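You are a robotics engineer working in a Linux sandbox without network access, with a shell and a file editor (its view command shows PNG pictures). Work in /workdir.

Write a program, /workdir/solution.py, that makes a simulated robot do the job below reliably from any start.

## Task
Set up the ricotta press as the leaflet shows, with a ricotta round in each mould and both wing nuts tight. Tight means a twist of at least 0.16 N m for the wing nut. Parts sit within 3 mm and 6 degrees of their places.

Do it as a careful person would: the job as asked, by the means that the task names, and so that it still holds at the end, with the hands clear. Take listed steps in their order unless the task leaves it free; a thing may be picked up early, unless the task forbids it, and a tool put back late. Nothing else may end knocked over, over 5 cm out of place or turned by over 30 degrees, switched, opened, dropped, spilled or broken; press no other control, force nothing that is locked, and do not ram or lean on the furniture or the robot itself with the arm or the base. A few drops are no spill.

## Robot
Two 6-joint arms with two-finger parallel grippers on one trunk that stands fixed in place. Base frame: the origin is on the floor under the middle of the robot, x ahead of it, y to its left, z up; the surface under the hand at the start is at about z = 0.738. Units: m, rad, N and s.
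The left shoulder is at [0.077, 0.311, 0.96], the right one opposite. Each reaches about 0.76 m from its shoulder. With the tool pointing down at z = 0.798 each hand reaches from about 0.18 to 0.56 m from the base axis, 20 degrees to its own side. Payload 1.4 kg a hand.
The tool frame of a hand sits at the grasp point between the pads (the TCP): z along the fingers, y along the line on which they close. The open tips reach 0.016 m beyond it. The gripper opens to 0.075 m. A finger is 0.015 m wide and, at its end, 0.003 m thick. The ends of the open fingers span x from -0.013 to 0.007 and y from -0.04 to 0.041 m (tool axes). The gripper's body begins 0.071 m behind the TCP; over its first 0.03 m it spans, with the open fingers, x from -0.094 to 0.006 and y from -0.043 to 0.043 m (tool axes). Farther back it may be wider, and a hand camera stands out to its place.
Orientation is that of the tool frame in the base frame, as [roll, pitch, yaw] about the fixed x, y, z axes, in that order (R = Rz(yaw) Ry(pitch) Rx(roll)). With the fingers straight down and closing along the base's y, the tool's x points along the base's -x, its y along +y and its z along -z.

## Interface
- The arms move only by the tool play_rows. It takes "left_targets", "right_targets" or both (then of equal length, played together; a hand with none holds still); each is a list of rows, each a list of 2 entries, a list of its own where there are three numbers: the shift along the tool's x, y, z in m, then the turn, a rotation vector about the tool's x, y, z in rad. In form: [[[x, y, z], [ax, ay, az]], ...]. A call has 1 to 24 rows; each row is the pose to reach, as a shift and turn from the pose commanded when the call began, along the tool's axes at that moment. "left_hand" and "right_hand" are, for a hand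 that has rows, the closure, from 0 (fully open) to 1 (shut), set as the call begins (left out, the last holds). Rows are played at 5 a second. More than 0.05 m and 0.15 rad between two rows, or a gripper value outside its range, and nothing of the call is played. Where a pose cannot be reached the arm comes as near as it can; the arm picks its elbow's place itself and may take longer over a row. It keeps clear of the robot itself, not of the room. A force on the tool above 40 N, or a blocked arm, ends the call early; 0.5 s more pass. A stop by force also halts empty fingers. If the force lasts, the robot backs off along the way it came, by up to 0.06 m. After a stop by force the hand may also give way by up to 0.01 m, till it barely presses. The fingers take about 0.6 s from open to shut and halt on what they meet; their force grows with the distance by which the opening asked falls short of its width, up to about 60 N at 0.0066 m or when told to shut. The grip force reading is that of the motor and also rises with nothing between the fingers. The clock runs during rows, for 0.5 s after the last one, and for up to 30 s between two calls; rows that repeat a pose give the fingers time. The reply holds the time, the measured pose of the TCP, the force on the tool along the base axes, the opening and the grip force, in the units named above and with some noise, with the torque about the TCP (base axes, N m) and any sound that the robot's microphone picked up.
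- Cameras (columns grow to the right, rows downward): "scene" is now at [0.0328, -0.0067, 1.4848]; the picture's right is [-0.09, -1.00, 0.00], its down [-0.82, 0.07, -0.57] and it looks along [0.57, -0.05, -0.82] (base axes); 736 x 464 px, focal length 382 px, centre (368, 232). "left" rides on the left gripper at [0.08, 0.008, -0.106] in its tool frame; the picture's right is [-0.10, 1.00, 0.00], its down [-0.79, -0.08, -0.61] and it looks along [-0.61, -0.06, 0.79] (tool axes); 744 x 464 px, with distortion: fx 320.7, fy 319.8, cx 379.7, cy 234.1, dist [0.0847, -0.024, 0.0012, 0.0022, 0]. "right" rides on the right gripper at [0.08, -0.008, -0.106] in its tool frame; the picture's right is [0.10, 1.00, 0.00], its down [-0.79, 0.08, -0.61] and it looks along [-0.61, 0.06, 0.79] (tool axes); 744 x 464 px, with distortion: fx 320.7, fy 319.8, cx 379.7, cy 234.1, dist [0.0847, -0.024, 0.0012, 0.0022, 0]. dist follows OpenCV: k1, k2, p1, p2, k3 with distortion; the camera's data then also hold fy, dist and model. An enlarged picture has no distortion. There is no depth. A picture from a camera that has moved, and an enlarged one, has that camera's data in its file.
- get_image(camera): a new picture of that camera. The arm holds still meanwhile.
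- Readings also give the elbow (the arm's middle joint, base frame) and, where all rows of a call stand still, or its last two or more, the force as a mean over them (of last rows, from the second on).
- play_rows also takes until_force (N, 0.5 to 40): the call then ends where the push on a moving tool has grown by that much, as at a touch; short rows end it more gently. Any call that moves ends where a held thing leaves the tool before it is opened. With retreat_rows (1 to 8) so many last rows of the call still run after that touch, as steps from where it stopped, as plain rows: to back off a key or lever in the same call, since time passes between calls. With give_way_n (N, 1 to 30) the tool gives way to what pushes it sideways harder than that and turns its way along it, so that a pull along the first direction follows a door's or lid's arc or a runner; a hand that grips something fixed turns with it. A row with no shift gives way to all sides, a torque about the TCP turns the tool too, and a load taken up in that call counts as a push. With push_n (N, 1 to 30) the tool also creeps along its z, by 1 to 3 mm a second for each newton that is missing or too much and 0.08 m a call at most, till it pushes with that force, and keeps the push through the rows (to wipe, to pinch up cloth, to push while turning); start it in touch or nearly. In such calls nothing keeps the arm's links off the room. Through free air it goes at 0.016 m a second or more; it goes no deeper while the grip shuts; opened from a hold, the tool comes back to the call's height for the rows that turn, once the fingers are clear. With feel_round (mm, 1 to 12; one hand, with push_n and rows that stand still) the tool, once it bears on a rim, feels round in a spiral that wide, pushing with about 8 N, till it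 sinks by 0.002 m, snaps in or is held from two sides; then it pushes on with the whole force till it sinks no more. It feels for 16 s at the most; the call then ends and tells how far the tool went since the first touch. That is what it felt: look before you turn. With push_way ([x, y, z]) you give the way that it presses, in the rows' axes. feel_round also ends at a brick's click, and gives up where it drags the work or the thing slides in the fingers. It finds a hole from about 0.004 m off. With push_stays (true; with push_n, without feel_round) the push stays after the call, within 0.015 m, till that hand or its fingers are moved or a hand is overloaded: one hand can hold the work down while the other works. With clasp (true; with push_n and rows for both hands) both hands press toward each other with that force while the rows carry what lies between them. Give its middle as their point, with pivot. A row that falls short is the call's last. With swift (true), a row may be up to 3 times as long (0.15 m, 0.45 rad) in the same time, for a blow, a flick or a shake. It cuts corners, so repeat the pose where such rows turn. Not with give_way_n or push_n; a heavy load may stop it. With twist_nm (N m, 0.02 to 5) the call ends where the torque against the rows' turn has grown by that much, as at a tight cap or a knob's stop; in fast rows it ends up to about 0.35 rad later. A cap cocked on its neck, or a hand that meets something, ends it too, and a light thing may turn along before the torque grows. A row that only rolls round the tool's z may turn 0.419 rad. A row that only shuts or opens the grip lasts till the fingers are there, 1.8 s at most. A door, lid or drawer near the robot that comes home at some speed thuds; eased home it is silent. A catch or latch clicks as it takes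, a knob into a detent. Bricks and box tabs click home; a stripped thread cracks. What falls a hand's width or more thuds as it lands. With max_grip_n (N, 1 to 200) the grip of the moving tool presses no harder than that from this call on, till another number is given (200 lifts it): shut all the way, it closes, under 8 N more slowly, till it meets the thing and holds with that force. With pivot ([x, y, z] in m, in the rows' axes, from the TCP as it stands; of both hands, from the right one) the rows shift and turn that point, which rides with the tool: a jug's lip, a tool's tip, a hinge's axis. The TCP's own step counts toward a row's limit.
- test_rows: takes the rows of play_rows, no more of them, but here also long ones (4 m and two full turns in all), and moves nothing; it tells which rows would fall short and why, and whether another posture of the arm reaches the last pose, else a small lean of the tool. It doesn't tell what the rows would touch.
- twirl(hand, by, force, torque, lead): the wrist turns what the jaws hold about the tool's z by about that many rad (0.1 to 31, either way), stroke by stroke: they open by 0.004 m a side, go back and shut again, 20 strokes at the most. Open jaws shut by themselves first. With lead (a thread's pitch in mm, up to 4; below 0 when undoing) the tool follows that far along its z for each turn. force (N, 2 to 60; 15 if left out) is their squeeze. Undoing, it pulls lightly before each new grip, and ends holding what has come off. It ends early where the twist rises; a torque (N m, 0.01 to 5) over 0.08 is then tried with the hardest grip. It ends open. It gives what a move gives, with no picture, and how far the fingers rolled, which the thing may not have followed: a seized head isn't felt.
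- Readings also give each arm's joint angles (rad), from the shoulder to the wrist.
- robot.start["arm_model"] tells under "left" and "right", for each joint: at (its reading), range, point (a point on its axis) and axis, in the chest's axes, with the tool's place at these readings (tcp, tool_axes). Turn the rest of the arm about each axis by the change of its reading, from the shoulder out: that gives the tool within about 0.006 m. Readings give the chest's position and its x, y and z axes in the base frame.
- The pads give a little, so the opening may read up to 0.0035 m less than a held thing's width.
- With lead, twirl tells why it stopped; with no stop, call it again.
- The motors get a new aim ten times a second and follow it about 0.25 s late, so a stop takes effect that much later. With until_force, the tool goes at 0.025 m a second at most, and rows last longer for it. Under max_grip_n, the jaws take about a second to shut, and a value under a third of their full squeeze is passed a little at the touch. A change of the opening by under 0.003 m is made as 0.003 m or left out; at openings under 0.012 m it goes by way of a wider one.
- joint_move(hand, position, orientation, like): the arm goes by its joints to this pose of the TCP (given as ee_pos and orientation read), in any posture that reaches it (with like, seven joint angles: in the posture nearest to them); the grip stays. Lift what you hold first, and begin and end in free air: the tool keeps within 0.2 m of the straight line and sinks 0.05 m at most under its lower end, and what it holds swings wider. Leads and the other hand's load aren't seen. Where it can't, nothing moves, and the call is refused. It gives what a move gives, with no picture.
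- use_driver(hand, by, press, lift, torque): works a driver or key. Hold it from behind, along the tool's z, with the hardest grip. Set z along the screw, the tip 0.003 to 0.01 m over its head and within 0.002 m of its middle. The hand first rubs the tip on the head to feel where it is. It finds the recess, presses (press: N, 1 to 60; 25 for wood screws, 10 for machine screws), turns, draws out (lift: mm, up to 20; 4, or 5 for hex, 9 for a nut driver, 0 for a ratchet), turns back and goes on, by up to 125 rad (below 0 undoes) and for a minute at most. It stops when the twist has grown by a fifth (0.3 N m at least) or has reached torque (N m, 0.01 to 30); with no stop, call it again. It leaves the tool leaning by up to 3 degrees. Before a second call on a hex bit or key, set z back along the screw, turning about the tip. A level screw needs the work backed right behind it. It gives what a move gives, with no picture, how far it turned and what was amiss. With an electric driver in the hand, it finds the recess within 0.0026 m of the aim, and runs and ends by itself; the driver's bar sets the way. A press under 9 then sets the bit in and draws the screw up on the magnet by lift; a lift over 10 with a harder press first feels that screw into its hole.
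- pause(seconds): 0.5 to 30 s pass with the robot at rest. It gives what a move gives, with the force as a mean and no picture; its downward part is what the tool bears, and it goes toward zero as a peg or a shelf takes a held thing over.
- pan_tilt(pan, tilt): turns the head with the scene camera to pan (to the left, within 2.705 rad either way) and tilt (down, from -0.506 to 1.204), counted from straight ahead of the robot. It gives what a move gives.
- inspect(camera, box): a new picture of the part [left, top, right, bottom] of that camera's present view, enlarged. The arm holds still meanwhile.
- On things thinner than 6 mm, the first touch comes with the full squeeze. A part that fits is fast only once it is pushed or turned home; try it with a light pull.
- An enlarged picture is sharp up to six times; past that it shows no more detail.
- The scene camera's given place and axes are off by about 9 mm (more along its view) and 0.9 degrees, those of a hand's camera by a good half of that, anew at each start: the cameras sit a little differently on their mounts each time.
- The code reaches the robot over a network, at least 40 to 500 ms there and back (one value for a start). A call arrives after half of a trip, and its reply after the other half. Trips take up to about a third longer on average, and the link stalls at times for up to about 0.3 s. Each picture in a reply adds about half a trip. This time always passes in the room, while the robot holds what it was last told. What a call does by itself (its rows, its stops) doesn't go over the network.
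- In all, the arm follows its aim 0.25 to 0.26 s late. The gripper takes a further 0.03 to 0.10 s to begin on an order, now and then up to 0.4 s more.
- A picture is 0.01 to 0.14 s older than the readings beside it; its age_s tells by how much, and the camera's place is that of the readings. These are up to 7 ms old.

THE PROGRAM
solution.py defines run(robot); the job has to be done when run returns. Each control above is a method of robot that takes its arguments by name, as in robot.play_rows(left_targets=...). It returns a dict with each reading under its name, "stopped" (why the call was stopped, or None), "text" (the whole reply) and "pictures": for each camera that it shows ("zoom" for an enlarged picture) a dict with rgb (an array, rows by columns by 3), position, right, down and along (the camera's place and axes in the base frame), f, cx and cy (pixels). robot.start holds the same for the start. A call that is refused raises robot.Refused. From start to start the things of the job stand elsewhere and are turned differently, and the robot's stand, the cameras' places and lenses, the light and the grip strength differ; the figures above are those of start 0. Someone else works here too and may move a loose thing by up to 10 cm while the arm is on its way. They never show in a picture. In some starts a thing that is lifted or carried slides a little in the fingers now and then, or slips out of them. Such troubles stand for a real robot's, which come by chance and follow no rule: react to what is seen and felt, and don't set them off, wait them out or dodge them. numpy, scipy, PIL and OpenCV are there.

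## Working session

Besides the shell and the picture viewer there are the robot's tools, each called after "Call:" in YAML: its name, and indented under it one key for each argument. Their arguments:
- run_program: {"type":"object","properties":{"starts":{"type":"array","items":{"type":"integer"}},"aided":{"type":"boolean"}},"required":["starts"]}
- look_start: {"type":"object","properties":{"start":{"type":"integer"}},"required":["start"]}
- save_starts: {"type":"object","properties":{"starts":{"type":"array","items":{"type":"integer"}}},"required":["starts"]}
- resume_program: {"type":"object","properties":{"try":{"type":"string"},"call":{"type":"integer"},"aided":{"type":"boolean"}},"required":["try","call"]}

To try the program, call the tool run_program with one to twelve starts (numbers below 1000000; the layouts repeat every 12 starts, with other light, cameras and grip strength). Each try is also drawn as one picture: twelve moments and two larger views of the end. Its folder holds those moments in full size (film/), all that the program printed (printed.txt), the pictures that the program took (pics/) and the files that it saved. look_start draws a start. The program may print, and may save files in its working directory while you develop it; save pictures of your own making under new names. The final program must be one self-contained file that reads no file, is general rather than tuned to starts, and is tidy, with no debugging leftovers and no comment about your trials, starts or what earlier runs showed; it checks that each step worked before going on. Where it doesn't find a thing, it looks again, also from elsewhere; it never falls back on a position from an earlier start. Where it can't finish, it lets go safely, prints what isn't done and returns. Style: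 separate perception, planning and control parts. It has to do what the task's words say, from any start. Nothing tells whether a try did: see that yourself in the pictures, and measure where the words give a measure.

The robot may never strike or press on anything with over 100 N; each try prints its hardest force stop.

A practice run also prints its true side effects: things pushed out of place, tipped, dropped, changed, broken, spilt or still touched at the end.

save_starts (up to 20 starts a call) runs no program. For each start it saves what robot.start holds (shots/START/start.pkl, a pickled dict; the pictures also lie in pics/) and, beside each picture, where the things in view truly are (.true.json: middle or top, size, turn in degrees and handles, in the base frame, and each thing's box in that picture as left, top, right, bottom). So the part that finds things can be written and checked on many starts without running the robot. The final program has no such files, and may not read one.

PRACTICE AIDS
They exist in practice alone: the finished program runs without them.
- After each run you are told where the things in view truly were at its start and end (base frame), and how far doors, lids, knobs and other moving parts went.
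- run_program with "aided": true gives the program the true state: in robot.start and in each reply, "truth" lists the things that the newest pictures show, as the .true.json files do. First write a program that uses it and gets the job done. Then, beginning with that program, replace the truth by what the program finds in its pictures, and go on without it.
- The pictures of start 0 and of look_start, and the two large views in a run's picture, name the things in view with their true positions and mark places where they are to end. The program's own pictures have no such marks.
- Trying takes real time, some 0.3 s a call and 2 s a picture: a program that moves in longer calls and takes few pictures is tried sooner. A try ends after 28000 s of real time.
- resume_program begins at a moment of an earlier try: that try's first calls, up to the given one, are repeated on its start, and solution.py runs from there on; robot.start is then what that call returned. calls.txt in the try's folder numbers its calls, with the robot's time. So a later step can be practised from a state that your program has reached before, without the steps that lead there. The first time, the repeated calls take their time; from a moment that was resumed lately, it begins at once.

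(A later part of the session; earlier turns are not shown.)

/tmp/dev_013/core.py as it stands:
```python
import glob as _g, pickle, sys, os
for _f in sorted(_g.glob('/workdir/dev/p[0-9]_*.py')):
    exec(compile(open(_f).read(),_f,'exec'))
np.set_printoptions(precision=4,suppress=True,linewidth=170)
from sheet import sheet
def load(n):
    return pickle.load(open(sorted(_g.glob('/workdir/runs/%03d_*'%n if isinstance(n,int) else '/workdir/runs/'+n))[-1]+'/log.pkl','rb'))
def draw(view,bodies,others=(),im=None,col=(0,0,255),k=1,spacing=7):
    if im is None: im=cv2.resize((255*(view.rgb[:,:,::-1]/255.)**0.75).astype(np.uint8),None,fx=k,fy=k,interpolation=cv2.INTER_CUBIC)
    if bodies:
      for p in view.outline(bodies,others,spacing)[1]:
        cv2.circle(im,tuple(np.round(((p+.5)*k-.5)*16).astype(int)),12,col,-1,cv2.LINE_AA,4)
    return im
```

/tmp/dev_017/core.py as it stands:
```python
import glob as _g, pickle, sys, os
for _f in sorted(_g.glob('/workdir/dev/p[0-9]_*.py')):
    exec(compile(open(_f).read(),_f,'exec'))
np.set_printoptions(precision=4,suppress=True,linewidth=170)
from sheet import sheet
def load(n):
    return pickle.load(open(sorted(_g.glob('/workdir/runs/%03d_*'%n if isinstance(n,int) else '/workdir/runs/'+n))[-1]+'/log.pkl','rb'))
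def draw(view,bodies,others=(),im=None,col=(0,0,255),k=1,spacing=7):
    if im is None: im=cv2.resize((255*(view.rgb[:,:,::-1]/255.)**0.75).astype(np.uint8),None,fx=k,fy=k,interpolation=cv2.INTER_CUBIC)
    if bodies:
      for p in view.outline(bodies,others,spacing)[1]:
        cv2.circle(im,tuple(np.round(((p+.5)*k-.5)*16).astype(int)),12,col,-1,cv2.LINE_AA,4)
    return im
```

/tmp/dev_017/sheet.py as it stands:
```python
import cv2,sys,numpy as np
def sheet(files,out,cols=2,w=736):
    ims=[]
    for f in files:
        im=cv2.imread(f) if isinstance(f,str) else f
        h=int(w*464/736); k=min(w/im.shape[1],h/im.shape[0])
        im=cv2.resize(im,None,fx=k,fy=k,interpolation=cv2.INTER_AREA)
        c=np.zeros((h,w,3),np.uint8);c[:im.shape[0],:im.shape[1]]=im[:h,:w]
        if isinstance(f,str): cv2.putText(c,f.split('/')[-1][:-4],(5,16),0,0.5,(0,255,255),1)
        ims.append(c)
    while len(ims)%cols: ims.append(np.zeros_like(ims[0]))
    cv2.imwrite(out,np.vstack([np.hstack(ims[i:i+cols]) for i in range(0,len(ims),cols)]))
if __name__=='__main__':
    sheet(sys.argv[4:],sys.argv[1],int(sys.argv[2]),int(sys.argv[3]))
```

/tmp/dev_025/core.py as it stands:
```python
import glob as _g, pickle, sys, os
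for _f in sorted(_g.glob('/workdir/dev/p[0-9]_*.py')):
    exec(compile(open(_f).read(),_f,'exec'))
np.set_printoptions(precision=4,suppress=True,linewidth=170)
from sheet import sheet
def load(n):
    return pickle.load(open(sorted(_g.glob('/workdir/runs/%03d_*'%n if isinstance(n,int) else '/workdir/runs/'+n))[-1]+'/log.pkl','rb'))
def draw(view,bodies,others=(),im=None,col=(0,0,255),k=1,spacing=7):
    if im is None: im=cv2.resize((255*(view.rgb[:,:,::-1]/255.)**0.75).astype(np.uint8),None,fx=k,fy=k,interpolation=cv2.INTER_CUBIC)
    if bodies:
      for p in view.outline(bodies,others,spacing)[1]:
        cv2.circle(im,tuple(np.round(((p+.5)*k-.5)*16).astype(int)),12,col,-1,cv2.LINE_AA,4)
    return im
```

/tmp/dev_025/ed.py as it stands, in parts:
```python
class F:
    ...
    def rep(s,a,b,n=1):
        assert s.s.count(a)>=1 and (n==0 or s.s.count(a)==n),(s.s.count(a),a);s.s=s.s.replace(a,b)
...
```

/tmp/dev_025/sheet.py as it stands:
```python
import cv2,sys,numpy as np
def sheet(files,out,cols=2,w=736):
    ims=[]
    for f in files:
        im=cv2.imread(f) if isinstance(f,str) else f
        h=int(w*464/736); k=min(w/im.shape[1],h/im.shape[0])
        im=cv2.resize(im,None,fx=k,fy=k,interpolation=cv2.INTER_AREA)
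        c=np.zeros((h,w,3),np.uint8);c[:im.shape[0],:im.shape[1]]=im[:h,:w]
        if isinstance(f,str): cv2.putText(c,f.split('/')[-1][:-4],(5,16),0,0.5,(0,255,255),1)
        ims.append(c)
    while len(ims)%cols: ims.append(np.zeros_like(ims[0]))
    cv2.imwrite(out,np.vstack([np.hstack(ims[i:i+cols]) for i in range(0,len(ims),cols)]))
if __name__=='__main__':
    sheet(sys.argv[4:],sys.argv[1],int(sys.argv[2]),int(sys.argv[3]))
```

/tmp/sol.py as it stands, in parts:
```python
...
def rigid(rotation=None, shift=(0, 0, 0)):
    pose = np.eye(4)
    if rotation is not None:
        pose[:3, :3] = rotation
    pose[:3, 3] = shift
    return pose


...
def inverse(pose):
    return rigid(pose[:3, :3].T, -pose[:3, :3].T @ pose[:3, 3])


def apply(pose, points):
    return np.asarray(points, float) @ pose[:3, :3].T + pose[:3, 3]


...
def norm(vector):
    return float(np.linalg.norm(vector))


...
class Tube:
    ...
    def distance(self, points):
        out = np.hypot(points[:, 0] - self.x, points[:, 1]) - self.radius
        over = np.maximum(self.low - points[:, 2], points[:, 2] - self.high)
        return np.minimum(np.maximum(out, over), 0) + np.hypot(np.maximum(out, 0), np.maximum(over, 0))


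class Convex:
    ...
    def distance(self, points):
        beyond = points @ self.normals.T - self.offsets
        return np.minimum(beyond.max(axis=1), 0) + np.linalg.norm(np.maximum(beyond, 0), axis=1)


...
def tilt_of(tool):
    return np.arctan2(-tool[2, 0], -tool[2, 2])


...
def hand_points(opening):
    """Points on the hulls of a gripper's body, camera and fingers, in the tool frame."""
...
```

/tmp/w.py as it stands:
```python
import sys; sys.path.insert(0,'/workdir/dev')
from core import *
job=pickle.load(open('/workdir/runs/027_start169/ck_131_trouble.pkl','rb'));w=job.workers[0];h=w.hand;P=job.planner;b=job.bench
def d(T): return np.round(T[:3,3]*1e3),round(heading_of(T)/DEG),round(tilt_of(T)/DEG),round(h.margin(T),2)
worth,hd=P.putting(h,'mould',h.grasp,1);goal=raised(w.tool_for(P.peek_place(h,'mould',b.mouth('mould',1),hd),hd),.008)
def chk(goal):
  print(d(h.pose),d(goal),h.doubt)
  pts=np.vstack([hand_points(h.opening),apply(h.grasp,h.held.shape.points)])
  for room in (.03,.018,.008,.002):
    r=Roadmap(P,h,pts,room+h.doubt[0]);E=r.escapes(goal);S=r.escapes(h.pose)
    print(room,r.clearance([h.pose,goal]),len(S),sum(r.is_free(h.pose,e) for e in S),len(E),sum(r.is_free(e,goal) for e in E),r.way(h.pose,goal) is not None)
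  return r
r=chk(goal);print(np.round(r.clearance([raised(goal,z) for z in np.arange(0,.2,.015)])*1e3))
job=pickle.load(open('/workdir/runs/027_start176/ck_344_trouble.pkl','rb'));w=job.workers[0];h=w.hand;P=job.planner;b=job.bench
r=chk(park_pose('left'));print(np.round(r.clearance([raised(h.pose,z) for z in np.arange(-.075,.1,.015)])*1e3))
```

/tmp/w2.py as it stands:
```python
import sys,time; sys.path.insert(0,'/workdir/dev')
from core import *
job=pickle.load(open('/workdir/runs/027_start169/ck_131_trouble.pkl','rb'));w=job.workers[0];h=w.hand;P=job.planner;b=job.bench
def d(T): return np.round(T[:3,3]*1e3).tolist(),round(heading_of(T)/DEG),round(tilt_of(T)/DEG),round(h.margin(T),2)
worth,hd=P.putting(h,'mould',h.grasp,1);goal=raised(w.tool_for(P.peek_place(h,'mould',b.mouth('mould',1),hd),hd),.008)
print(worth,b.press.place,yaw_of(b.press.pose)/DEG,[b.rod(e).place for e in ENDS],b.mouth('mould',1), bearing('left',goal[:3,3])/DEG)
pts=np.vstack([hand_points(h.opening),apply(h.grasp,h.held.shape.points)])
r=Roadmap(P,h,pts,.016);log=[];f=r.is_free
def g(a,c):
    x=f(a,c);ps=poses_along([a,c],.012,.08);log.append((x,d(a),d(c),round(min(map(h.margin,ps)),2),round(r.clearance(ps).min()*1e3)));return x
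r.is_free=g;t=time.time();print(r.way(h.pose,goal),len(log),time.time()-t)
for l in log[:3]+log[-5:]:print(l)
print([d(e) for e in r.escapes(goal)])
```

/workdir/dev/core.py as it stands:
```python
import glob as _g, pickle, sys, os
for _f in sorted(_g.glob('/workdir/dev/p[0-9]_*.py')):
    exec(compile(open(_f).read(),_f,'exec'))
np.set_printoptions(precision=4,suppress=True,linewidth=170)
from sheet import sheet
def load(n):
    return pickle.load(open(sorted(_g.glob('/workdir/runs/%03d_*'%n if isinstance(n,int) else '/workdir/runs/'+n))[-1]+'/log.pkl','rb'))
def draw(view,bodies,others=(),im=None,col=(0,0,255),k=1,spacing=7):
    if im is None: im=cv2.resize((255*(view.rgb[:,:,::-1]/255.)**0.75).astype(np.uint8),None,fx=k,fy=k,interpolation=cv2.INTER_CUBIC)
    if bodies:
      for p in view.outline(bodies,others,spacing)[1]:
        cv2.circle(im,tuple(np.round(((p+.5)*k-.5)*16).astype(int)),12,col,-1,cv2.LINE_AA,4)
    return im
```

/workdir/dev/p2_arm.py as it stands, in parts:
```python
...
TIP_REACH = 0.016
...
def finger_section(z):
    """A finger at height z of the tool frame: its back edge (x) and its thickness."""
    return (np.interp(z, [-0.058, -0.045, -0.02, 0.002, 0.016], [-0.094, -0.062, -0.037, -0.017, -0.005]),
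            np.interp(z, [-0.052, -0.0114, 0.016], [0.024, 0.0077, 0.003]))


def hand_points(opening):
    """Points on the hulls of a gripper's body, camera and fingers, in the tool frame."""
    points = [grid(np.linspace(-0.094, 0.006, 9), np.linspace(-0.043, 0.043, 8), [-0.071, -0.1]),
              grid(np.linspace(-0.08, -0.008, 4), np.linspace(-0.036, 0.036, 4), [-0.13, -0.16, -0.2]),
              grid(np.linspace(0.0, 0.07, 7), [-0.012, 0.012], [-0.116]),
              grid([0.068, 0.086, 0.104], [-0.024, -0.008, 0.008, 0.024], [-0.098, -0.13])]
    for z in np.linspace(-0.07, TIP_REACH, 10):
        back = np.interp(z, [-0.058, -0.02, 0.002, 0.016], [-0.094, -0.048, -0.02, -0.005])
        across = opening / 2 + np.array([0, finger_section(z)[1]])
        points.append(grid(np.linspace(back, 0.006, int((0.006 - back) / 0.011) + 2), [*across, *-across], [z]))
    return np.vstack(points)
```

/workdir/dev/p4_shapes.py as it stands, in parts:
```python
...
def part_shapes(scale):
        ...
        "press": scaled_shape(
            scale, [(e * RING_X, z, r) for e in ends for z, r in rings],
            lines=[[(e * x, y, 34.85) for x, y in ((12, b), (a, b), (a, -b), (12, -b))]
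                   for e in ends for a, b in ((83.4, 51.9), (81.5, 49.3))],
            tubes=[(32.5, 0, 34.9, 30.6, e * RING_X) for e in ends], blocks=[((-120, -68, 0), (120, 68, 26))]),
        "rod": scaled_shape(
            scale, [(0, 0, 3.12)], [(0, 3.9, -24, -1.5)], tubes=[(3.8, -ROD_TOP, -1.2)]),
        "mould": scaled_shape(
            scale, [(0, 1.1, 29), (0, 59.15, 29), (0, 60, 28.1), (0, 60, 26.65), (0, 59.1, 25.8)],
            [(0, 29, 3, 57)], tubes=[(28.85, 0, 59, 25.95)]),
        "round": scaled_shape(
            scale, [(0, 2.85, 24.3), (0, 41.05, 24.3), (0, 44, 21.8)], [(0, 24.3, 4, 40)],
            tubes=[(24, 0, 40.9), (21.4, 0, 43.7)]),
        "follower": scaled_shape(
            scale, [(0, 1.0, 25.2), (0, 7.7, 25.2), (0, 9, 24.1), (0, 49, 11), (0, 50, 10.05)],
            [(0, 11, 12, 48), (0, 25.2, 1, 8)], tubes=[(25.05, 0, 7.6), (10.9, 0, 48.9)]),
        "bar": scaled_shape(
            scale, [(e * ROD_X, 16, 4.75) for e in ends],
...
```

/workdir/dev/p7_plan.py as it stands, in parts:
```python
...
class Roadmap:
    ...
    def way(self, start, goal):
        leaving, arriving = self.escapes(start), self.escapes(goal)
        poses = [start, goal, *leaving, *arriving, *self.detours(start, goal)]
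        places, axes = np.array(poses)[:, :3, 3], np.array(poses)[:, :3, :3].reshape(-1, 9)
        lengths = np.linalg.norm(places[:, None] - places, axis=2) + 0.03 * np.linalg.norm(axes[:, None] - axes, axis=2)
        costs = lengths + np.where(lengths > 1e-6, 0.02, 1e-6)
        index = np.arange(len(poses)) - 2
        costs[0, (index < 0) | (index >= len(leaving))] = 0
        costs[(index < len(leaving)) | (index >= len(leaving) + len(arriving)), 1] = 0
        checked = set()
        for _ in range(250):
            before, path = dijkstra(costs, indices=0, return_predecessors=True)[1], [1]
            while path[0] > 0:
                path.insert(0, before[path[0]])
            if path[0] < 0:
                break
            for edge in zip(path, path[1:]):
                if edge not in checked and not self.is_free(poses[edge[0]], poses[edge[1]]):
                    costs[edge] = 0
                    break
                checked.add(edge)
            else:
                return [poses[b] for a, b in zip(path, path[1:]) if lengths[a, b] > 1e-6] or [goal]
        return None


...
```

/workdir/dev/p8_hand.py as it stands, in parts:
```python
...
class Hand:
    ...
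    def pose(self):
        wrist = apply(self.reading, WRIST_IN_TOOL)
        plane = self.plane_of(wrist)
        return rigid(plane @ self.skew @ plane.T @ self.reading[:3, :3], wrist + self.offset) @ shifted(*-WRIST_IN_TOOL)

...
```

```bash
cd /workdir/dev && python3 - <<'E'
from ed import F
with F('p2_arm.py') as f:
    f.rep("""    for z in np.linspace(-0.07, TIP_REACH, 10):
        back = np.interp(z, [-0.058, -0.02, 0.002, 0.016], [-0.094, -0.048, -0.02, -0.005])
        across = opening / 2 + np.array([0, finger_section(z)[1]])
""","""    for z in np.linspace(-0.062, TIP_REACH, 10):
        back = np.interp(z, [-0.045, -0.02, 0.002, 0.016], [-0.096, -0.054, -0.02, -0.005])
        across = opening / 2 + np.linspace(0, finger_section(z)[1], 3 if z < -0.02 else 2)
""")
with F('p7_plan.py') as f:
    f.rep("""                    costs[edge] = 0
                    break
""","""                    costs[edge] = 0
                    for shunned in (costs[edge[0]], costs[:, edge[1]]):
                        shunned[shunned > 0] += 0.004
                    break
""")
with F('p4_shapes.py') as f:
    f.rep("[(0, 1.1, 29), (0, 59.15, 29),","[(0, 0, 28.1), (0, 1.1, 29), (0, 59.15, 29),")
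    f.rep("tubes=[(28.85, 0, 59, 25.95)])","tubes=[(28.85, 1.2, 59, 25.95), (27.8, 0.2, 3.6)])")
E
python3 /tmp/w2.py | sed -n 2p | cut -c1-50; python3 /tmp/w2.py | grep "^ *\[.*\]\])\] " ; python3 /tmp/w.py; python3 /tmp/plan.py 026 2>&1 | cut -c1-200 | head -40;python3 /tmp/plan.py 029 2>&1 | cut -c1-200; cat handov.py; cat /tmp/n.py; /tmp/S 027_start176 100 420 120
```

```text
[array([[-0.5016, -0.7698,  0.3947,  0.2515],
       [ 0.    ,  0.    ,  0.    ,  1.    ]])] 156 3.9513378143310547
(array([548., 345., 879.]), 0, 38, 1.24) (array([366.,  41., 843.]), 50, 39, 0.26) [0.008  0.0262]
0.03 [0.049  0.0111] 35 35 4 4 True
0.018 [0.049  0.0111] 35 35 10 10 True
0.008 [0.049  0.0111] 35 35 15 15 True
0.002 [0.049  0.0111] 35 35 22 22 True
[ 11.  16.  22.  27.  29.  29.  29.  29.  29.  31.  39.  51.  64. 256.]
(array([337.,  25., 900.]), -134, -44, 0.04) (array([ 190.,  460., 1000.]), -25, 10, 0.03) [0.012  0.0349]
0.03 [0.0204 0.2189] 0 0 1 1 False
0.018 [0.0204 0.2189] 0 0 1 1 False
0.008 [0.0204 0.2189] 2 2 1 1 True
0.002 [0.0204 0.2189] 2 2 1 1 True
[18. 20. 20. 20. 20. 20. 20. 20. 20. 21. 30. 42.]
156 0.93 [400. -29.] 88 ml45(1.0,0.4) ml40(1.0,0.5) rl40(1.0,1.0) rl10(1.0,1.0) fl15(1.0,0.9) fl5(1.0,1.0)
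157 1.03 [365.  33.] 96 ml45(1.0,0.7) ml39(1.0,1.0) rl0(0.9,0.8) rl5(1.0,1.0) fl0(1.0,0.8) fl0(1.0,1.0)
158 1.06 [385. -14.] 88 ml45(1.0,0.7) ml40(1.0,0.9) rl15(1.0,0.9) rl10(1.0,1.0) fl15(1.0,0.9) fl5(1.0,1.0)
159 1.07 [354.  34.] 98 ml35(1.0,1.0) ml15(1.0,1.0) rl15(1.0,0.9) rl5(1.0,1.0) fl0(1.0,0.8) fl0(1.0,1.0)
160 1.03 [388.  86.] 94 ml15(0.5,0.8) ml30(1.0,0.9) rl0(1.0,0.9) rl10(1.0,1.0) fl0(1.0,0.9) fl0(1.0,1.0)
161 0.97 [397.   8.] 95 ml45(1.0,0.5) ml40(1.0,0.9) rl41(1.0,1.0) rl20(1.0,0.9) fl35(1.0,1.0) fl5(1.0,1.0)
162 1.03 [350. -70.] 86 ml25(1.0,0.3) ml40(1.0,1.0) rl35(1.0,1.0) rl10(1.0,1.0) fl35(1.0,1.0) fl5(1.0,1.0)
163 1.03 [373. -23.] 87 mr45(0.6,1.0) ml40(1.0,0.9) rl40(1.0,1.0) rl5(1.0,1.0) fl35(1.0,1.0) fl5(0.9,1.0)
164 1.06 [365. -43.] 79 ml40(1.0,0.4) ml35(1.0,0.9) rl30(1.0,0.9) rl5(1.0,1.0) fl35(1.0,1.0) fl5(1.0,1.0)
165 1.05 [381. -15.] 94 ml20(1.0,0.3) ml40(1.0,1.0) rl15(1.0,0.9) rl5(1.0,1.0) fl30(1.0,1.0) fl5(1.0,1.0)
166 0.96 [379. -20.] 96 ml0(0.8,0.8) ml5(0.9,0.9) rl10(1.0,0.9) rl0(1.0,1.0) fl35(0.9,0.9) fl0(1.0,1.0)
167 1.08 [ 352. -109.] 86 mr45(0.5,1.0) ml40(1.0,0.9) rl35(1.0,0.9) rl10(1.0,1.0) fr30(0.9,0.9) fl10(1.0,1.0)
181 1.06 [382.  17.] 89 ml45(1.0,0.5) ml40(1.0,0.9) rl15(1.0,0.9) rl5(1.0,1.0) fl5(1.0,0.9) fl0(1.0,1.0)
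import sys,glob;sys.path.insert(0,'/workdir/dev')
from core import *
import json
def rd(d,s): return rigid(Rotation.from_euler('xyz',d[s+'_orientation']).as_matrix(),d[s+'_ee_pos'])
def pic(run,n):
    log=load(run);files=sorted(glob.glob('/workdir/runs/%s/pics/*.json'%run),key=lambda f:int(os.path.basename(f).split('_')[0]))
    files=[f for f in files if 'true' not in f and not os.path.basename(f).startswith('000')]
    idx=[i for i,e in enumerate(log) if e[0] in('inspect','get_image')];f=files[-len(idx):][idx.index(n)]
    p=json.load(open(f));p['rgb']=cv2.imread(f[:-4]+'png')[:,:,::-1].copy();return p
if __name__=='__main__':
  r='025_start150';n=178
  f=[f for f in pickle.load(open('/workdir/runs/'+r+'/fits.pkl','rb')) if f['n']==n][0];v=View(pic(r,n));v.pose=f['pose'];T=f['screens'][0].pose;op=load(r)[n-1][2]['left_opening']
  im=cv2.resize((255*(v.rgb[:,:,::-1]/255.)**0.5).astype(np.uint8),None,fx=2,fy=2)
  P=hand_points(op);P=P[(P[:,2]>-.08)&(P[:,1]>0)]
  for p in v.project(apply(T,P)): cv2.circle(im,tuple((2*p).astype(int)),3,(0,0,255),-1)
  for p in v.project(apply(T,[[-.078,.051,-.044],[-.078,-.051,-.044]])): cv2.circle(im,tuple((2*p).astype(int)),6,(0,255,0),-1)
  cv2.imwrite('/tmp/s.jpg',im[300:])
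import sys; sys.path.insert(0,'/workdir/dev')
from handov import *
import time
r='026_start163'
for f in pickle.load(open('/workdir/runs/'+r+'/fits.pkl','rb')):
  if f['who']=='locate' and f['bodies'][0].kind=='nut' and len(f['bodies'])==1:
    v=View(pic(r,f['n']));v.pose=f['pose'];v.screens=f['screens'];B=f['bodies'];P=B[0].place
    sp=f['spread'];turns=np.array([0,-1,1] if sp[5]>.03 else [0])*sp[5]
    def show(x): return '%.2f n%d c%.0f %s'%(x.score,x.count,x.cost,np.round((apply(x.motion,P)-P)*1e3))
    a=search([v],B,f['frame'],sp,f['others'],turns)
    b=search([v],B,f['frame'],sp,[o for o in f['others'] if o.kind!='tray'],turns)
    print(f['n'],np.round(sp[[0,5]],3),show(a),'|',show(b))
 115 parts ['m', 'm', 'r', 'r', 'b', 'f', 'f', 's', 's', 'n', 'n'] 2 172
 115 choose left [599. 245. 744.] lean 0 end 1 [0. 45.]
 124 close_in [0.4 -0.3 0.2] strain [1.7 -0.6 -0.1]
 126 took mould width 61.4 expected 59.6 true [(61.0)] grasp [27.6 0. 38.3 -0.3 -135.1 -0. ]
 129 INJECT mould
 130 TROUBLE injected drop of the mould ['work', 'install', 'fetch', 'drop']
 160 parts ['m', 'r', 'r', 'b', 'f', 's', 's', 'n', 'n'] 2 193
 160 >> hunt mould
 160 >> review mould -1
 167 judge mould askew [-47.6 6.2 -4.7] 1 true []
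 167 hunted mould [(array([609., 153., 722.]), 1), (array([377., -96., 714.]), 1)] [('mould', [0.415, 0.237, 0.781], -77
 167 choose right [377. -96. 714.] lean 1 end 1 [42. 1.]
 176 close_in [-1.6 -2.4 -8.1] strain [-7.6 -5.6 -23.6]
 178 TROUBLE the fingers did not close on the mould ['work', 'install', 'fetch', 'take']
 207 parts ['m', 'r', 'r', 'b', 'f', 's', 's', 'n', 'n'] 2 178
 207 >> haul 1
 218 close_in [1.2 0.5 2.3] strain [0.8 -0.3 -7. ]
 220 rod right p [434. 0.5 860.6] ori [-0.1 -14.7 38.9] strain [-0.2 -0. -7.7] [-0.4 0.5 0. ] F [1.2 0.5 1.9] M [0.05 -0
 235 bears right p [391.1 44.9 862.6] ori [-0.9 -9.2 46. ] strain [1.9 0.9 -13.8] [-0.6 -0.2 -0.1] F [4.1 3.2 5.2] M [0.
 238 hauled right [395. -90.] -> [372. -52.] 80
 265 parts ['m', 'r', 'r', 'b', 'f', 's', 's', 'n', 'n'] 2 192
 265 >> hunt mould
 265 >> review mould -1
 272 judge mould absent [-40. -0.1 17.3] 12 true []
 272 >> review mould 1
 277 judge mould absent [36.6 1.7 36.2] 2 true []
 287 hunted mould [(array([609., 153., 722.]), 1), (array([447., 249., 754.]), 89)] [('mould', [0.415, 0.237, 0.781], -7
 287 choose left [447. 249. 754.] lean 89 end 1 [13. 49.]
 296 close_in [-0. 0.4 0.5] strain [0.8 -0.3 -2. ]
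 298 took mould width 61.0 expected 61.4 true [(61.0)] grasp [-26.9 0. 41.7 -88.5 115.2 -32.3]
 300 >> put 1
 308 TROUBLE the mould is not seen in the fingers ['work', 'install', 'put', 'sight_seat', 'check_grasp']
 329 parts ['m', 'r', 'r', 'b', 'f', 'f', 's', 's', 'n', 'n'] 2 197
 329 >> put 1
 337 TROUBLE the mould is not seen in the fingers ['work', 'install', 'put', 'sight_seat', 'check_grasp']
 344 TROUBLE there is no free way for the left arm ['get_ready', 'break_off', 'park', 'way_to']
 365 parts ['m', 'r', 'r', 'b', 'f', 'f', 's', 's', 'n', 'n'] 2 196
 365 >> set_down
 377 bears left p [324.2 398.1 776.9] ori [1.3 27.1 -38.8] strain [-0. -2.7 -13.9] [-0.9 -0.1 0.2] F [0.2 -1. 5.4] M [-0
 397 parts ['m', 'm179', 'r', 'r', 'b', 'f', 'f', 's', 's', 'n', 'n'] 2 179
 397 choose left [335. 393. 783.] lean 180 end 1 [90. -40.]
 407 close_in [-0.8 0.7 0.9] strain [-1.6 -0.5 0.7]
 409 took mould width 61.3 expected 61.4 true [(61.0)] grasp [26.8 0. -22.9 31.5 -31.4 -85.8]
 411 TROUBLE the mould is not seen in the fingers ['work', 'install', 'fetch', 'drop', 'lift', 'check_grasp']
```

```bash
cd /workdir && cat > /tmp/c3.py <<'E'
import sys,glob; sys.path.insert(0,'/workdir/dev')
from core import *
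for d in sorted(glob.glob('runs/02[5-7]_*/')):
  if not os.path.exists(d+'fits.pkl'): continue
  L=pickle.load(open(d+'log.pkl','rb'));F=[x for x in pickle.load(open(d+'fits.pkl','rb')) if x['who']=='locate' and x['bodies'][0].kind=='press']
  for l in open(d+'dbg.txt'):
    if ' sink foot' not in l: continue
    i=int(l.split()[0]);f=[x for x in F if x['n']<i][-1];s='left' if 'left_targets' in L[i][1] else 'right';op=L[i][2][s+'_opening']
    def rd(i): r=next(x[2] for x in L[i::-1] if s+'_ee_pos' in x[2]);return rigid(Rotation.from_euler('xyz',r[s+'_orientation']).as_matrix(),r[s+'_ee_pos'])
    t=inverse(f['fit'].motion)@f['screens'][0].pose@inverse(rd(f['n']))@rd(i);P=hand_points(op)
    for b in f['bodies'][1:3]:
      g=b.distance(apply(t,P));top=apply(inverse(t),b.place)
      if g.min()<.011 and top[2]<-.015: print(d[5:-1],i,'op',round(op*1e3),'tilt',round(tilt_of(t)/DEG),'top',np.round(top*1e3).tolist(),'gap',round(g.min()*1e3),l.split('z/s')[1].split()[0],'F',L[i][2][s+'_force'][2],'M',round(norm(L[i][2][s+'_moment'][:2]),2))
E
python3 /tmp/c3.py
```

```text
025_start144 147 op 53 tilt 45 top [-94.0, 43.0, -32.0] gap 8 32.7 F 1.8 M 0.06
025_start144 153 op 53 tilt 46 top [-98.0, 43.0, -36.0] gap 8 26.7 F 3.6 M 0.12
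025_start144 193 op 53 tilt 35 top [-97.0, 23.0, -50.0] gap 0 26.8 F 0.7 M 0.02
025_start144 234 op 45 tilt 29 top [-73.0, -29.0, -31.0] gap 1 65.8 F 0.7 M 0.06
025_start144 313 op 19 tilt 15 top [-68.0, -2.0, -33.0] gap 4 79.3 F 0.6 M 0.05
025_start144 317 op 19 tilt 15 top [-70.0, -1.0, -38.0] gap 5 73.8 F 6.5 M 0.09
025_start144 511 op 18 tilt 6 top [-6.0, -3.0, -19.0] gap 2 133.7 F 2.8 M 0.01
025_start145 152 op 61 tilt 41 top [-103.0, -45.0, -41.0] gap 5 33.1 F 5.8 M 0.04
025_start145 158 op 61 tilt 41 top [-107.0, -45.0, -45.0] gap 5 27.3 F 2.5 M 0.13
025_start145 190 op 61 tilt 35 top [-78.0, 49.0, -48.0] gap -3 45.6 F 13.4 M 1.45
025_start145 193 op 61 tilt 35 top [-78.0, 50.0, -48.0] gap -3 44.9 F 14.9 M 1.5
025_start145 203 op 61 tilt 33 top [-81.0, 57.0, -71.0] gap -1 29.7 F 11.7 M 0.22
025_start145 221 op 61 tilt 29 top [-85.0, 41.0, -71.0] gap -4 33.3 F 9.3 M 1.2
025_start145 224 op 61 tilt 29 top [-84.0, 41.0, -72.0] gap -3 33.3 F 7.6 M 1.18
025_start145 227 op 61 tilt 29 top [-84.0, 41.0, -73.0] gap -2 33.1 F 8.1 M 0.94
025_start145 277 op 61 tilt 29 top [4.0, -27.0, -125.0] gap 7 27.5 F 5.4 M 0.11
025_start145 398 op 22 tilt 5 top [-70.0, -3.0, -51.0] gap 4 74.6 F 3.4 M 0.09
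025_start146 126 op 60 tilt 45 top [-105.0, -45.0, -38.0] gap 8 33.7 F 1.8 M 0.08
025_start146 132 op 60 tilt 45 top [-110.0, -45.0, -42.0] gap 9 27.7 F 1.1 M 0.08
025_start146 196 op 60 tilt 35 top [-104.0, 37.0, -53.0] gap 0 27.5 F 2.7 M 0.07
025_start146 235 op 51 tilt 20 top [-78.0, -17.0, -31.0] gap 8 78.6 F 0.1 M 0.01
025_start146 241 op 51 tilt 20 top [-84.0, -17.0, -47.0] gap 5 62.8 F 0.3 M 0.03
025_start146 323 op 22 tilt 20 top [-78.0, -31.0, -38.0] gap 1 73.8 F 3.3 M 0.09
025_start146 510 op 20 tilt 18 top [-7.0, -1.0, -18.0] gap 5 135.5 F 5.2 M 0.09
025_start147 141 op 61 tilt 30 top [-108.0, -22.0, -60.0] gap 5 27.5 F 4.1 M 0.1
025_start147 266 op 22 tilt 5 top [-69.0, -5.0, -49.0] gap 2 74.5 F 3.6 M 0.07
025_start147 447 op 20 tilt 15 top [-8.0, -1.0, -16.0] gap 5 136.0 F 3.5 M 0.04
025_start148 227 op 58 tilt 36 top [-104.0, -24.0, -46.0] gap 4 27.0 F 2.9 M 0.1
025_start148 597 op 19 tilt 25 top [-11.0, 2.0, -16.0] gap 3 138.7 F 6.2 M 0.01
025_start149 240 op 55 tilt 36 top [-92.0, 31.0, -40.0] gap 4 37.2 F -1.2 M 0.02
025_start149 244 op 55 tilt 36 top [-93.0, 31.0, -42.0] gap 3 34.4 F 0.0 M 0.06
025_start149 248 op 55 tilt 36 top [-95.0, 32.0, -44.0] gap 2 32.1 F -0.1 M 0.02
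025_start149 252 op 55 tilt 36 top [-96.0, 31.0, -46.0] gap 0 29.7 F -0.5 M 0.0
025_start149 292 op 46 tilt 30 top [-73.0, -34.0, -33.0] gap 1 62.8 F 0.3 M 0.07
025_start149 373 op 20 tilt 25 top [-69.0, -34.0, -28.0] gap 7 74.1 F 6.8 M 0.07
025_start149 567 op 18 tilt 11 top [-4.0, 0.0, -17.0] gap 5 133.6 F 5.0 M 0.03
025_start150 152 op 60 tilt 45 top [-100.0, 50.0, -40.0] gap 2 32.1 F 1.1 M 0.04
025_start150 157 op 60 tilt 45 top [-104.0, 51.0, -44.0] gap 2 27.1 F 0.4 M 0.06
025_start150 372 op 60 tilt 35 top [-107.0, -28.0, -51.0] gap 3 27.6 F 0.7 M 0.06
025_start150 418 op 50 tilt 31 top [-79.0, -43.0, -37.0] gap 1 61.1 F 0.1 M 0.05
025_start150 496 op 22 tilt 21 top [-77.0, -27.0, -34.0] gap 4 74.2 F 5.3 M 0.09
025_start150 683 op 20 tilt 14 top [-6.0, -2.0, -19.0] gap 4 134.6 F 3.9 M 0.04
025_start151 282 op 61 tilt 35 top [-113.0, -26.0, -49.0] gap 8 27.6 F 2.8 M 0.11
025_start151 326 op 50 tilt 23 top [-87.0, -26.0, -44.0] gap -2 57.8 F 0.0 M 0.04
025_start151 414 op 22 tilt 20 top [-76.0, -25.0, -35.0] gap 3 73.9 F 2.1 M 0.04
025_start151 570 op 20 tilt 16 top [-6.0, 0.0, -17.0] gap 6 134.2 F 2.7 M 0.02
025_start151 618 op 20 tilt 9 top [-2.0, 1.0, -19.0] gap 5 134.9 F 7.1 M 0.13
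025_start152 147 op 60 tilt 44 top [-105.0, -43.0, -37.0] gap 8 33.5 F 3.9 M 0.05
025_start152 153 op 60 tilt 44 top [-109.0, -42.0, -43.0] gap 8 27.1 F 8.0 M 0.08
025_start152 191 op 60 tilt 34 top [-79.0, 50.0, -47.0] gap -2 45.5 F 7.7 M 1.08
025_start152 194 op 60 tilt 34 top [-77.0, 48.0, -48.0] gap -3 44.9 F 7.4 M 0.97
025_start152 202 op 60 tilt 34 top [-74.0, 54.0, -68.0] gap -2 34.1 F 7.8 M 0.26
025_start152 205 op 60 tilt 34 top [-75.0, 54.0, -68.0] gap -3 34.0 F 4.1 M 0.23
025_start152 208 op 60 tilt 34 top [-75.0, 55.0, -68.0] gap -2 34.1 F 5.2 M 0.19
025_start152 222 op 60 tilt 33 top [-82.0, 47.0, -46.0] gap 0 45.0 F 6.7 M 1.0
025_start152 226 op 60 tilt 33 top [-82.0, 47.0, -47.0] gap 0 44.2 F 8.0 M 1.07
025_start152 229 op 60 tilt 33 top [-82.0, 46.0, -47.0] gap 0 44.3 F 8.0 M 0.98
025_start152 243 op 60 tilt 34 top [-77.0, 47.0, -47.0] gap -4 46.2 F 12.5 M 1.21
025_start152 252 op 60 tilt 33 top [-79.0, 56.0, -67.0] gap -2 33.1 F 11.4 M 0.36
025_start152 256 op 60 tilt 33 top [-81.0, 55.0, -69.0] gap -2 31.8 F 11.4 M 0.34
025_start152 260 op 60 tilt 34 top [-81.0, 57.0, -70.0] gap -1 30.8 F 12.5 M 0.36
025_start152 264 op 60 tilt 34 top [-82.0, 56.0, -71.0] gap -1 29.5 F 10.8 M 0.32
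025_start152 279 op 60 tilt 33 top [-79.0, 40.0, -53.0] gap -3 46.8 F 14.8 M 1.27
025_start152 282 op 60 tilt 32 top [-82.0, 42.0, -53.0] gap -3 47.0 F 12.8 M 1.28
025_start152 285 op 60 tilt 31 top [-84.0, 43.0, -52.0] gap -1 46.6 F 15.7 M 1.63
025_start152 331 op 60 tilt 29 top [-7.0, 41.0, -114.0] gap 1 26.5 F 5.0 M 0.13
025_start152 373 op 50 tilt 30 top [-85.0, -31.0, -35.0] gap 1 60.7 F 1.3 M 0.09
025_start152 455 op 22 tilt 20 top [-76.0, -31.0, -37.0] gap 1 73.5 F 5.5 M 0.12
025_start152 643 op 20 tilt 12 top [-3.0, -1.0, -15.0] gap 5 134.9 F 5.6 M 0.05
025_start153 125 op 60 tilt 45 top [-95.0, 56.0, -42.0] gap 4 34.8 F -0.4 M 0.02
025_start153 130 op 60 tilt 46 top [-97.0, 56.0, -44.0] gap 1 31.4 F -1.0 M 0.06
025_start153 135 op 60 tilt 46 top [-99.0, 55.0, -48.0] gap 0 27.4 F -0.4 M 0.06
025_start153 269 op 60 tilt 35 top [-118.0, -24.0, -55.0] gap 10 26.5 F 3.0 M 0.04
025_start153 404 op 22 tilt 20 top [-80.0, -23.0, -35.0] gap 3 74.8 F 5.0 M 0.1
025_start153 549 op 20 tilt 25 top [-11.0, -4.0, -15.0] gap 2 134.5 F 4.3 M 0.05
025_start153 596 op 20 tilt 15 top [-9.0, -4.0, -24.0] gap 2 132.4 F 2.5 M 0.01
025_start154 370 op 20 tilt 6 top [-66.0, -2.0, -43.0] gap 5 78.8 F 1.3 M 0.04
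025_start154 373 op 20 tilt 6 top [-65.0, -2.0, -43.0] gap 5 78.9 F 1.5 M 0.08
025_start154 376 op 20 tilt 6 top [-65.0, -1.0, -43.0] gap 6 78.8 F 2.0 M 0.04
025_start154 393 op 20 tilt 5 top [-64.0, 0.0, -35.0] gap 7 84.4 F 1.0 M 0.01
025_start154 400 op 20 tilt 5 top [-65.0, 0.0, -45.0] gap 6 74.7 F 4.2 M 0.08
025_start154 591 op 19 tilt 5 top [-2.0, -3.0, -19.0] gap 3 134.4 F 4.9 M 0.07
025_start155 236 op 62 tilt 33 top [-110.0, -24.0, -47.0] gap 9 33.1 F 1.4 M 0.02
025_start155 242 op 62 tilt 34 top [-114.0, -25.0, -52.0] gap 9 27.0 F 0.8 M 0.13
025_start155 421 op 52 tilt 25 top [-88.0, -23.0, -41.0] gap 1 60.9 F 0.1 M 0.06
025_start155 502 op 22 tilt 25 top [-72.0, -37.0, -21.0] gap 11 83.6 F 0.2 M 0.02
025_start155 507 op 22 tilt 26 top [-74.0, -37.0, -24.0] gap 10 80.0 F 0.4 M 0.02
025_start155 513 op 22 tilt 25 top [-77.0, -37.0, -30.0] gap 8 74.0 F 1.9 M 0.12
025_start155 811 op 20 tilt 1 top [-4.0, 2.0, -17.0] gap 4 132.7 F 4.5 M 0.01
026_start156 143 op 53 tilt 45 top [-92.0, 46.0, -40.0] gap 2 27.2 F 1.8 M 0.12
026_start156 184 op 53 tilt 34 top [-96.0, -28.0, -49.0] gap -1 27.0 F 2.2 M 0.04
026_start156 224 op 45 tilt 35 top [-78.0, -28.0, -23.0] gap 8 64.3 F 0.4 M 0.04
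026_start156 301 op 19 tilt 15 top [-68.0, -0.0, -25.0] gap 6 87.1 F 0.4 M 0.06
026_start156 309 op 19 tilt 15 top [-71.0, -1.0, -37.0] gap 5 73.9 F 4.7 M 0.02
026_start157 126 op 61 tilt 40 top [-109.0, 45.0, -44.0] gap 8 27.3 F 1.5 M 0.06
026_start157 165 op 61 tilt 36 top [-110.0, -26.0, -50.0] gap 6 27.6 F 3.1 M 0.1
026_start157 507 op 20 tilt 10 top [-5.0, 0.0, -17.0] gap 6 135.2 F 4.9 M 0.05
026_start158 194 op 61 tilt 34 top [-109.0, 39.0, -59.0] gap -1 26.1 F 2.2 M 0.04
026_start158 232 op 52 tilt 15 top [-76.0, -18.0, -30.0] gap 8 86.7 F 0.1 M 0.05
026_start158 243 op 52 tilt 15 top [-84.0, -18.0, -55.0] gap 4 62.9 F 0.4 M 0.03
026_start158 328 op 22 tilt 15 top [-78.0, 1.0, -41.0] gap 7 74.4 F 4.8 M 0.11
026_start158 550 op 20 tilt 16 top [-8.0, -1.0, -18.0] gap 5 135.6 F 6.3 M 0.05
026_start159 125 op 62 tilt 31 top [-110.0, -24.0, -58.0] gap 5 28.1 F 4.8 M 0.05
026_start159 497 op 20 tilt 10 top [-9.0, -1.0, -19.0] gap 5 136.1 F 4.7 M 0.07
026_start160 128 op 58 tilt 45 top [-100.0, 43.0, -42.0] gap 2 28.2 F 1.5 M 0.09
026_start160 166 op 58 tilt 30 top [-102.0, -16.0, -54.0] gap 9 33.5 F 0.7 M 0.06
026_start160 171 op 58 tilt 30 top [-104.0, -16.0, -58.0] gap 9 28.5 F 2.0 M 0.17
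026_start160 294 op 21 tilt 0 top [-63.0, -3.0, -56.0] gap 4 74.3 F 4.5 M 0.07
026_start161 127 op 55 tilt 47 top [-95.0, 52.0, -40.0] gap 4 28.4 F 2.1 M 0.16
026_start161 164 op 55 tilt 36 top [-94.0, -25.0, -42.0] gap 4 36.2 F 2.8 M 0.13
026_start161 168 op 55 tilt 36 top [-92.0, -27.0, -43.0] gap 1 35.5 F 2.8 M 0.1
026_start161 171 op 55 tilt 37 top [-91.0, -27.0, -43.0] gap 0 35.8 F 1.4 M 0.04
026_start161 190 op 55 tilt 33 top [-98.0, -23.0, -51.0] gap 0 28.0 F 5.5 M 0.12
026_start161 311 op 20 tilt 15 top [-71.0, 4.0, -26.0] gap 4 87.3 F -0.5 M 0.05
026_start161 320 op 20 tilt 15 top [-74.0, 3.0, -38.0] gap 4 74.5 F 3.0 M 0.06
026_start161 509 op 18 tilt 11 top [1.0, 2.0, -18.0] gap 4 135.4 F 6.4 M 0.07
026_start162 193 op 60 tilt 38 top [-105.0, 44.0, -49.0] gap 2 26.5 F 1.1 M 0.04
026_start162 228 op 60 tilt 33 top [-103.0, 20.0, -48.0] gap 7 35.2 F 0.7 M 0.01
026_start162 235 op 60 tilt 33 top [-108.0, 21.0, -56.0] gap 6 26.8 F 2.9 M 0.08
026_start162 280 op 50 tilt 29 top [-88.0, -28.0, -35.0] gap 3 62.5 F -0.3 M 0.05
026_start162 503 op 20 tilt 22 top [-11.0, -2.0, -17.0] gap 4 135.6 F 6.4 M 0.09
026_start162 549 op 20 tilt 16 top [-2.0, -3.0, -16.0] gap 3 137.2 F 3.1 M 0.02
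026_start163 246 op 61 tilt 44 top [-107.0, 50.0, -42.0] gap 6 27.2 F 1.6 M 0.06
026_start163 284 op 60 tilt 35 top [-109.0, -32.0, -53.0] gap 3 27.6 F 1.8 M 0.03
026_start163 327 op 51 tilt 35 top [-88.0, -32.0, -28.0] gap 7 61.5 F 0.7 M 0.04
026_start163 600 op 20 tilt 12 top [-3.0, 2.0, -17.0] gap 4 135.9 F 4.8 M 0.06
026_start164 148 op 60 tilt 35 top [-105.0, 35.0, -54.0] gap 1 27.4 F 2.1 M 0.12
026_start164 189 op 60 tilt 30 top [-105.0, -20.0, -58.0] gap 6 27.3 F 0.0 M 0.07
026_start164 233 op 50 tilt 25 top [-85.0, -17.0, -39.0] gap 5 58.6 F 0.2 M 0.08
026_start164 311 op 22 tilt 30 top [-77.0, -33.0, -22.0] gap 10 74.8 F 2.8 M 0.03
026_start164 449 op 19 tilt 27 top [-9.0, 1.0, -15.0] gap 5 136.0 F 4.1 M 0.08
026_start164 495 op 19 tilt 15 top [-6.0, 0.0, -22.0] gap 6 131.5 F 5.6 M 0.06
026_start165 127 op 61 tilt 45 top [-104.0, 55.0, -48.0] gap 1 27.3 F 3.6 M 0.19
026_start165 170 op 60 tilt 33 top [-108.0, 21.0, -56.0] gap 5 27.4 F 0.5 M 0.0
026_start165 494 op 20 tilt 11 top [-3.0, -3.0, -18.0] gap 3 136.4 F 6.2 M 0.06
026_start166 445 op 19 tilt 25 top [-8.0, -2.0, -17.0] gap 3 134.6 F 4.7 M 0.11
026_start166 489 op 19 tilt 6 top [-1.0, -4.0, -17.0] gap 2 136.7 F 4.3 M 0.01
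026_start167 288 op 62 tilt 33 top [-112.0, 28.0, -55.0] gap 5 27.0 F 2.2 M 0.08
026_start167 620 op 20 tilt 9 top [-9.0, -1.0, -16.0] gap 6 136.3 F 6.1 M 0.07
026_start167 667 op 20 tilt 0 top [-3.0, 1.0, -19.0] gap 5 136.6 F 4.7 M 0.06
027_start169 173 op 61 tilt 38 top [-113.0, -29.0, -47.0] gap 9 27.6 F 6.9 M 0.12
027_start169 212 op 61 tilt 35 top [-106.0, 40.0, -57.0] gap -2 26.5 F 2.3 M 0.13
027_start169 291 op 50 tilt 15 top [-84.0, -15.0, -54.0] gap 7 63.0 F 0.5 M 0.04
027_start169 371 op 22 tilt 5 top [-71.0, 3.0, -52.0] gap 4 75.1 F 6.0 M 0.17
027_start169 581 op 20 tilt 6 top [-3.0, -0.0, -18.0] gap 6 135.2 F 6.7 M 0.08
027_start170 205 op 61 tilt 35 top [-97.0, 42.0, -46.0] gap -1 39.8 F -0.7 M 0.03
027_start170 211 op 61 tilt 35 top [-100.0, 43.0, -53.0] gap -2 33.4 F -0.3 M 0.01
027_start170 215 op 61 tilt 35 top [-101.0, 43.0, -54.0] gap -2 31.8 F -0.4 M 0.04
027_start170 220 op 61 tilt 35 top [-104.0, 42.0, -57.0] gap -2 27.8 F -0.5 M 0.03
027_start170 269 op 51 tilt 30 top [-90.0, -28.0, -33.0] gap 6 62.6 F -0.2 M 0.09
027_start173 143 op 55 tilt 39 top [-91.0, 37.0, -39.0] gap 2 35.3 F 0.0 M 0.01
027_start173 147 op 55 tilt 40 top [-93.0, 37.0, -40.0] gap 3 33.0 F -0.5 M 0.07
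027_start173 153 op 55 tilt 39 top [-96.0, 37.0, -45.0] gap 0 27.2 F 1.2 M 0.06
027_start173 191 op 55 tilt 34 top [-98.0, -28.0, -51.0] gap -2 28.1 F 2.8 M 0.08
027_start173 529 op 20 tilt 15 top [-71.0, -0.0, -37.0] gap 6 74.9 F 3.1 M 0.08
027_start173 715 op 18 tilt 11 top [-3.0, 2.0, -19.0] gap 4 134.8 F 6.1 M 0.04
027_start174 280 op 60 tilt 39 top [-107.0, 41.0, -46.0] gap 4 26.8 F 4.0 M 0.1
027_start174 340 op 60 tilt 36 top [-107.0, -28.0, -45.0] gap 5 33.5 F 3.2 M 0.09
027_start174 343 op 60 tilt 38 top [-99.0, -30.0, -46.0] gap -2 35.6 F 1.7 M 0.12
027_start174 346 op 60 tilt 37 top [-102.0, -31.0, -45.0] gap 1 35.2 F 0.8 M 0.02
027_start174 364 op 60 tilt 36 top [-103.0, -29.0, -44.0] gap 2 35.2 F 1.2 M 0.07
027_start174 367 op 60 tilt 37 top [-101.0, -29.0, -45.0] gap 1 35.0 F 2.0 M 0.1
027_start174 370 op 60 tilt 37 top [-101.0, -30.0, -45.0] gap 0 35.0 F 1.1 M 0.09
027_start174 387 op 60 tilt 35 top [-104.0, -28.0, -46.0] gap 2 35.4 F 0.9 M 0.01
027_start174 394 op 60 tilt 34 top [-110.0, -27.0, -52.0] gap 4 27.2 F 1.5 M 0.03
027_start174 435 op 50 tilt 29 top [-90.0, -28.0, -33.0] gap 6 64.8 F 0.9 M 0.04
027_start175 294 op 60 tilt 35 top [-110.0, 25.0, -53.0] gap 5 26.2 F -0.4 M 0.05
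027_start175 657 op 20 tilt 16 top [-7.0, -0.0, -16.0] gap 6 136.5 F 5.0 M 0.1
027_start175 704 op 20 tilt 11 top [2.0, 1.0, -20.0] gap 5 135.0 F 7.4 M 0.08
027_start176 525 op 60 tilt 39 top [-98.0, 48.0, -49.0] gap -1 32.8 F 1.7 M 0.3
027_start176 531 op 60 tilt 40 top [-102.0, 48.0, -53.0] gap -1 26.9 F 2.7 M 0.27
027_start176 664 op 50 tilt 24 top [-75.0, -21.0, -18.0] gap 10 86.4 F 2.9 M 0.14
027_start176 667 op 50 tilt 24 top [-73.0, -22.0, -20.0] gap 8 86.0 F 1.0 M 0.0
027_start176 670 op 50 tilt 24 top [-74.0, -21.0, -20.0] gap 8 86.0 F 0.6 M 0.01
027_start176 689 op 50 tilt 25 top [-75.0, -21.0, -18.0] gap 11 87.3 F 2.8 M 0.13
027_start176 693 op 50 tilt 25 top [-76.0, -21.0, -19.0] gap 10 86.6 F 3.3 M 0.11
027_start176 741 op 50 tilt 25 top [-77.0, -19.0, -20.0] gap 11 85.3 F 1.2 M 0.05
027_start176 744 op 50 tilt 25 top [-77.0, -19.0, -20.0] gap 11 85.1 F 0.3 M 0.02
027_start176 748 op 50 tilt 25 top [-77.0, -19.0, -20.0] gap 11 84.5 F 2.0 M 0.11
027_start176 873 op 50 tilt 25 top [-75.0, -20.0, -18.0] gap 11 87.0 F 3.4 M 0.13
027_start176 1156 op 51 tilt 26 top [-78.0, -20.0, -20.0] gap 11 86.9 F 4.2 M 0.2
027_start176 1159 op 51 tilt 26 top [-78.0, -19.0, -20.0] gap 11 86.7 F 3.4 M 0.15
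027_start179 280 op 62 tilt 33 top [-103.0, -24.0, -44.0] gap 6 39.6 F -1.2 M 0.05
027_start179 285 op 62 tilt 33 top [-105.0, -24.0, -47.0] gap 6 36.4 F -0.5 M 0.05
027_start179 289 op 62 tilt 33 top [-106.0, -24.0, -48.0] gap 5 35.2 F -0.8 M 0.04
027_start179 293 op 62 tilt 33 top [-107.0, -24.0, -49.0] gap 6 34.0 F -1.4 M 0.04
027_start179 297 op 62 tilt 33 top [-107.0, -24.0, -50.0] gap 5 32.8 F -0.8 M 0.02
027_start179 301 op 62 tilt 34 top [-107.0, -24.0, -52.0] gap 5 30.8 F -0.9 M 0.06
027_start179 304 op 62 tilt 34 top [-108.0, -25.0, -52.0] gap 4 30.7 F -1.0 M 0.02
027_start179 309 op 61 tilt 33 top [-112.0, -25.0, -56.0] gap 6 26.0 F 1.3 M 0.03
```

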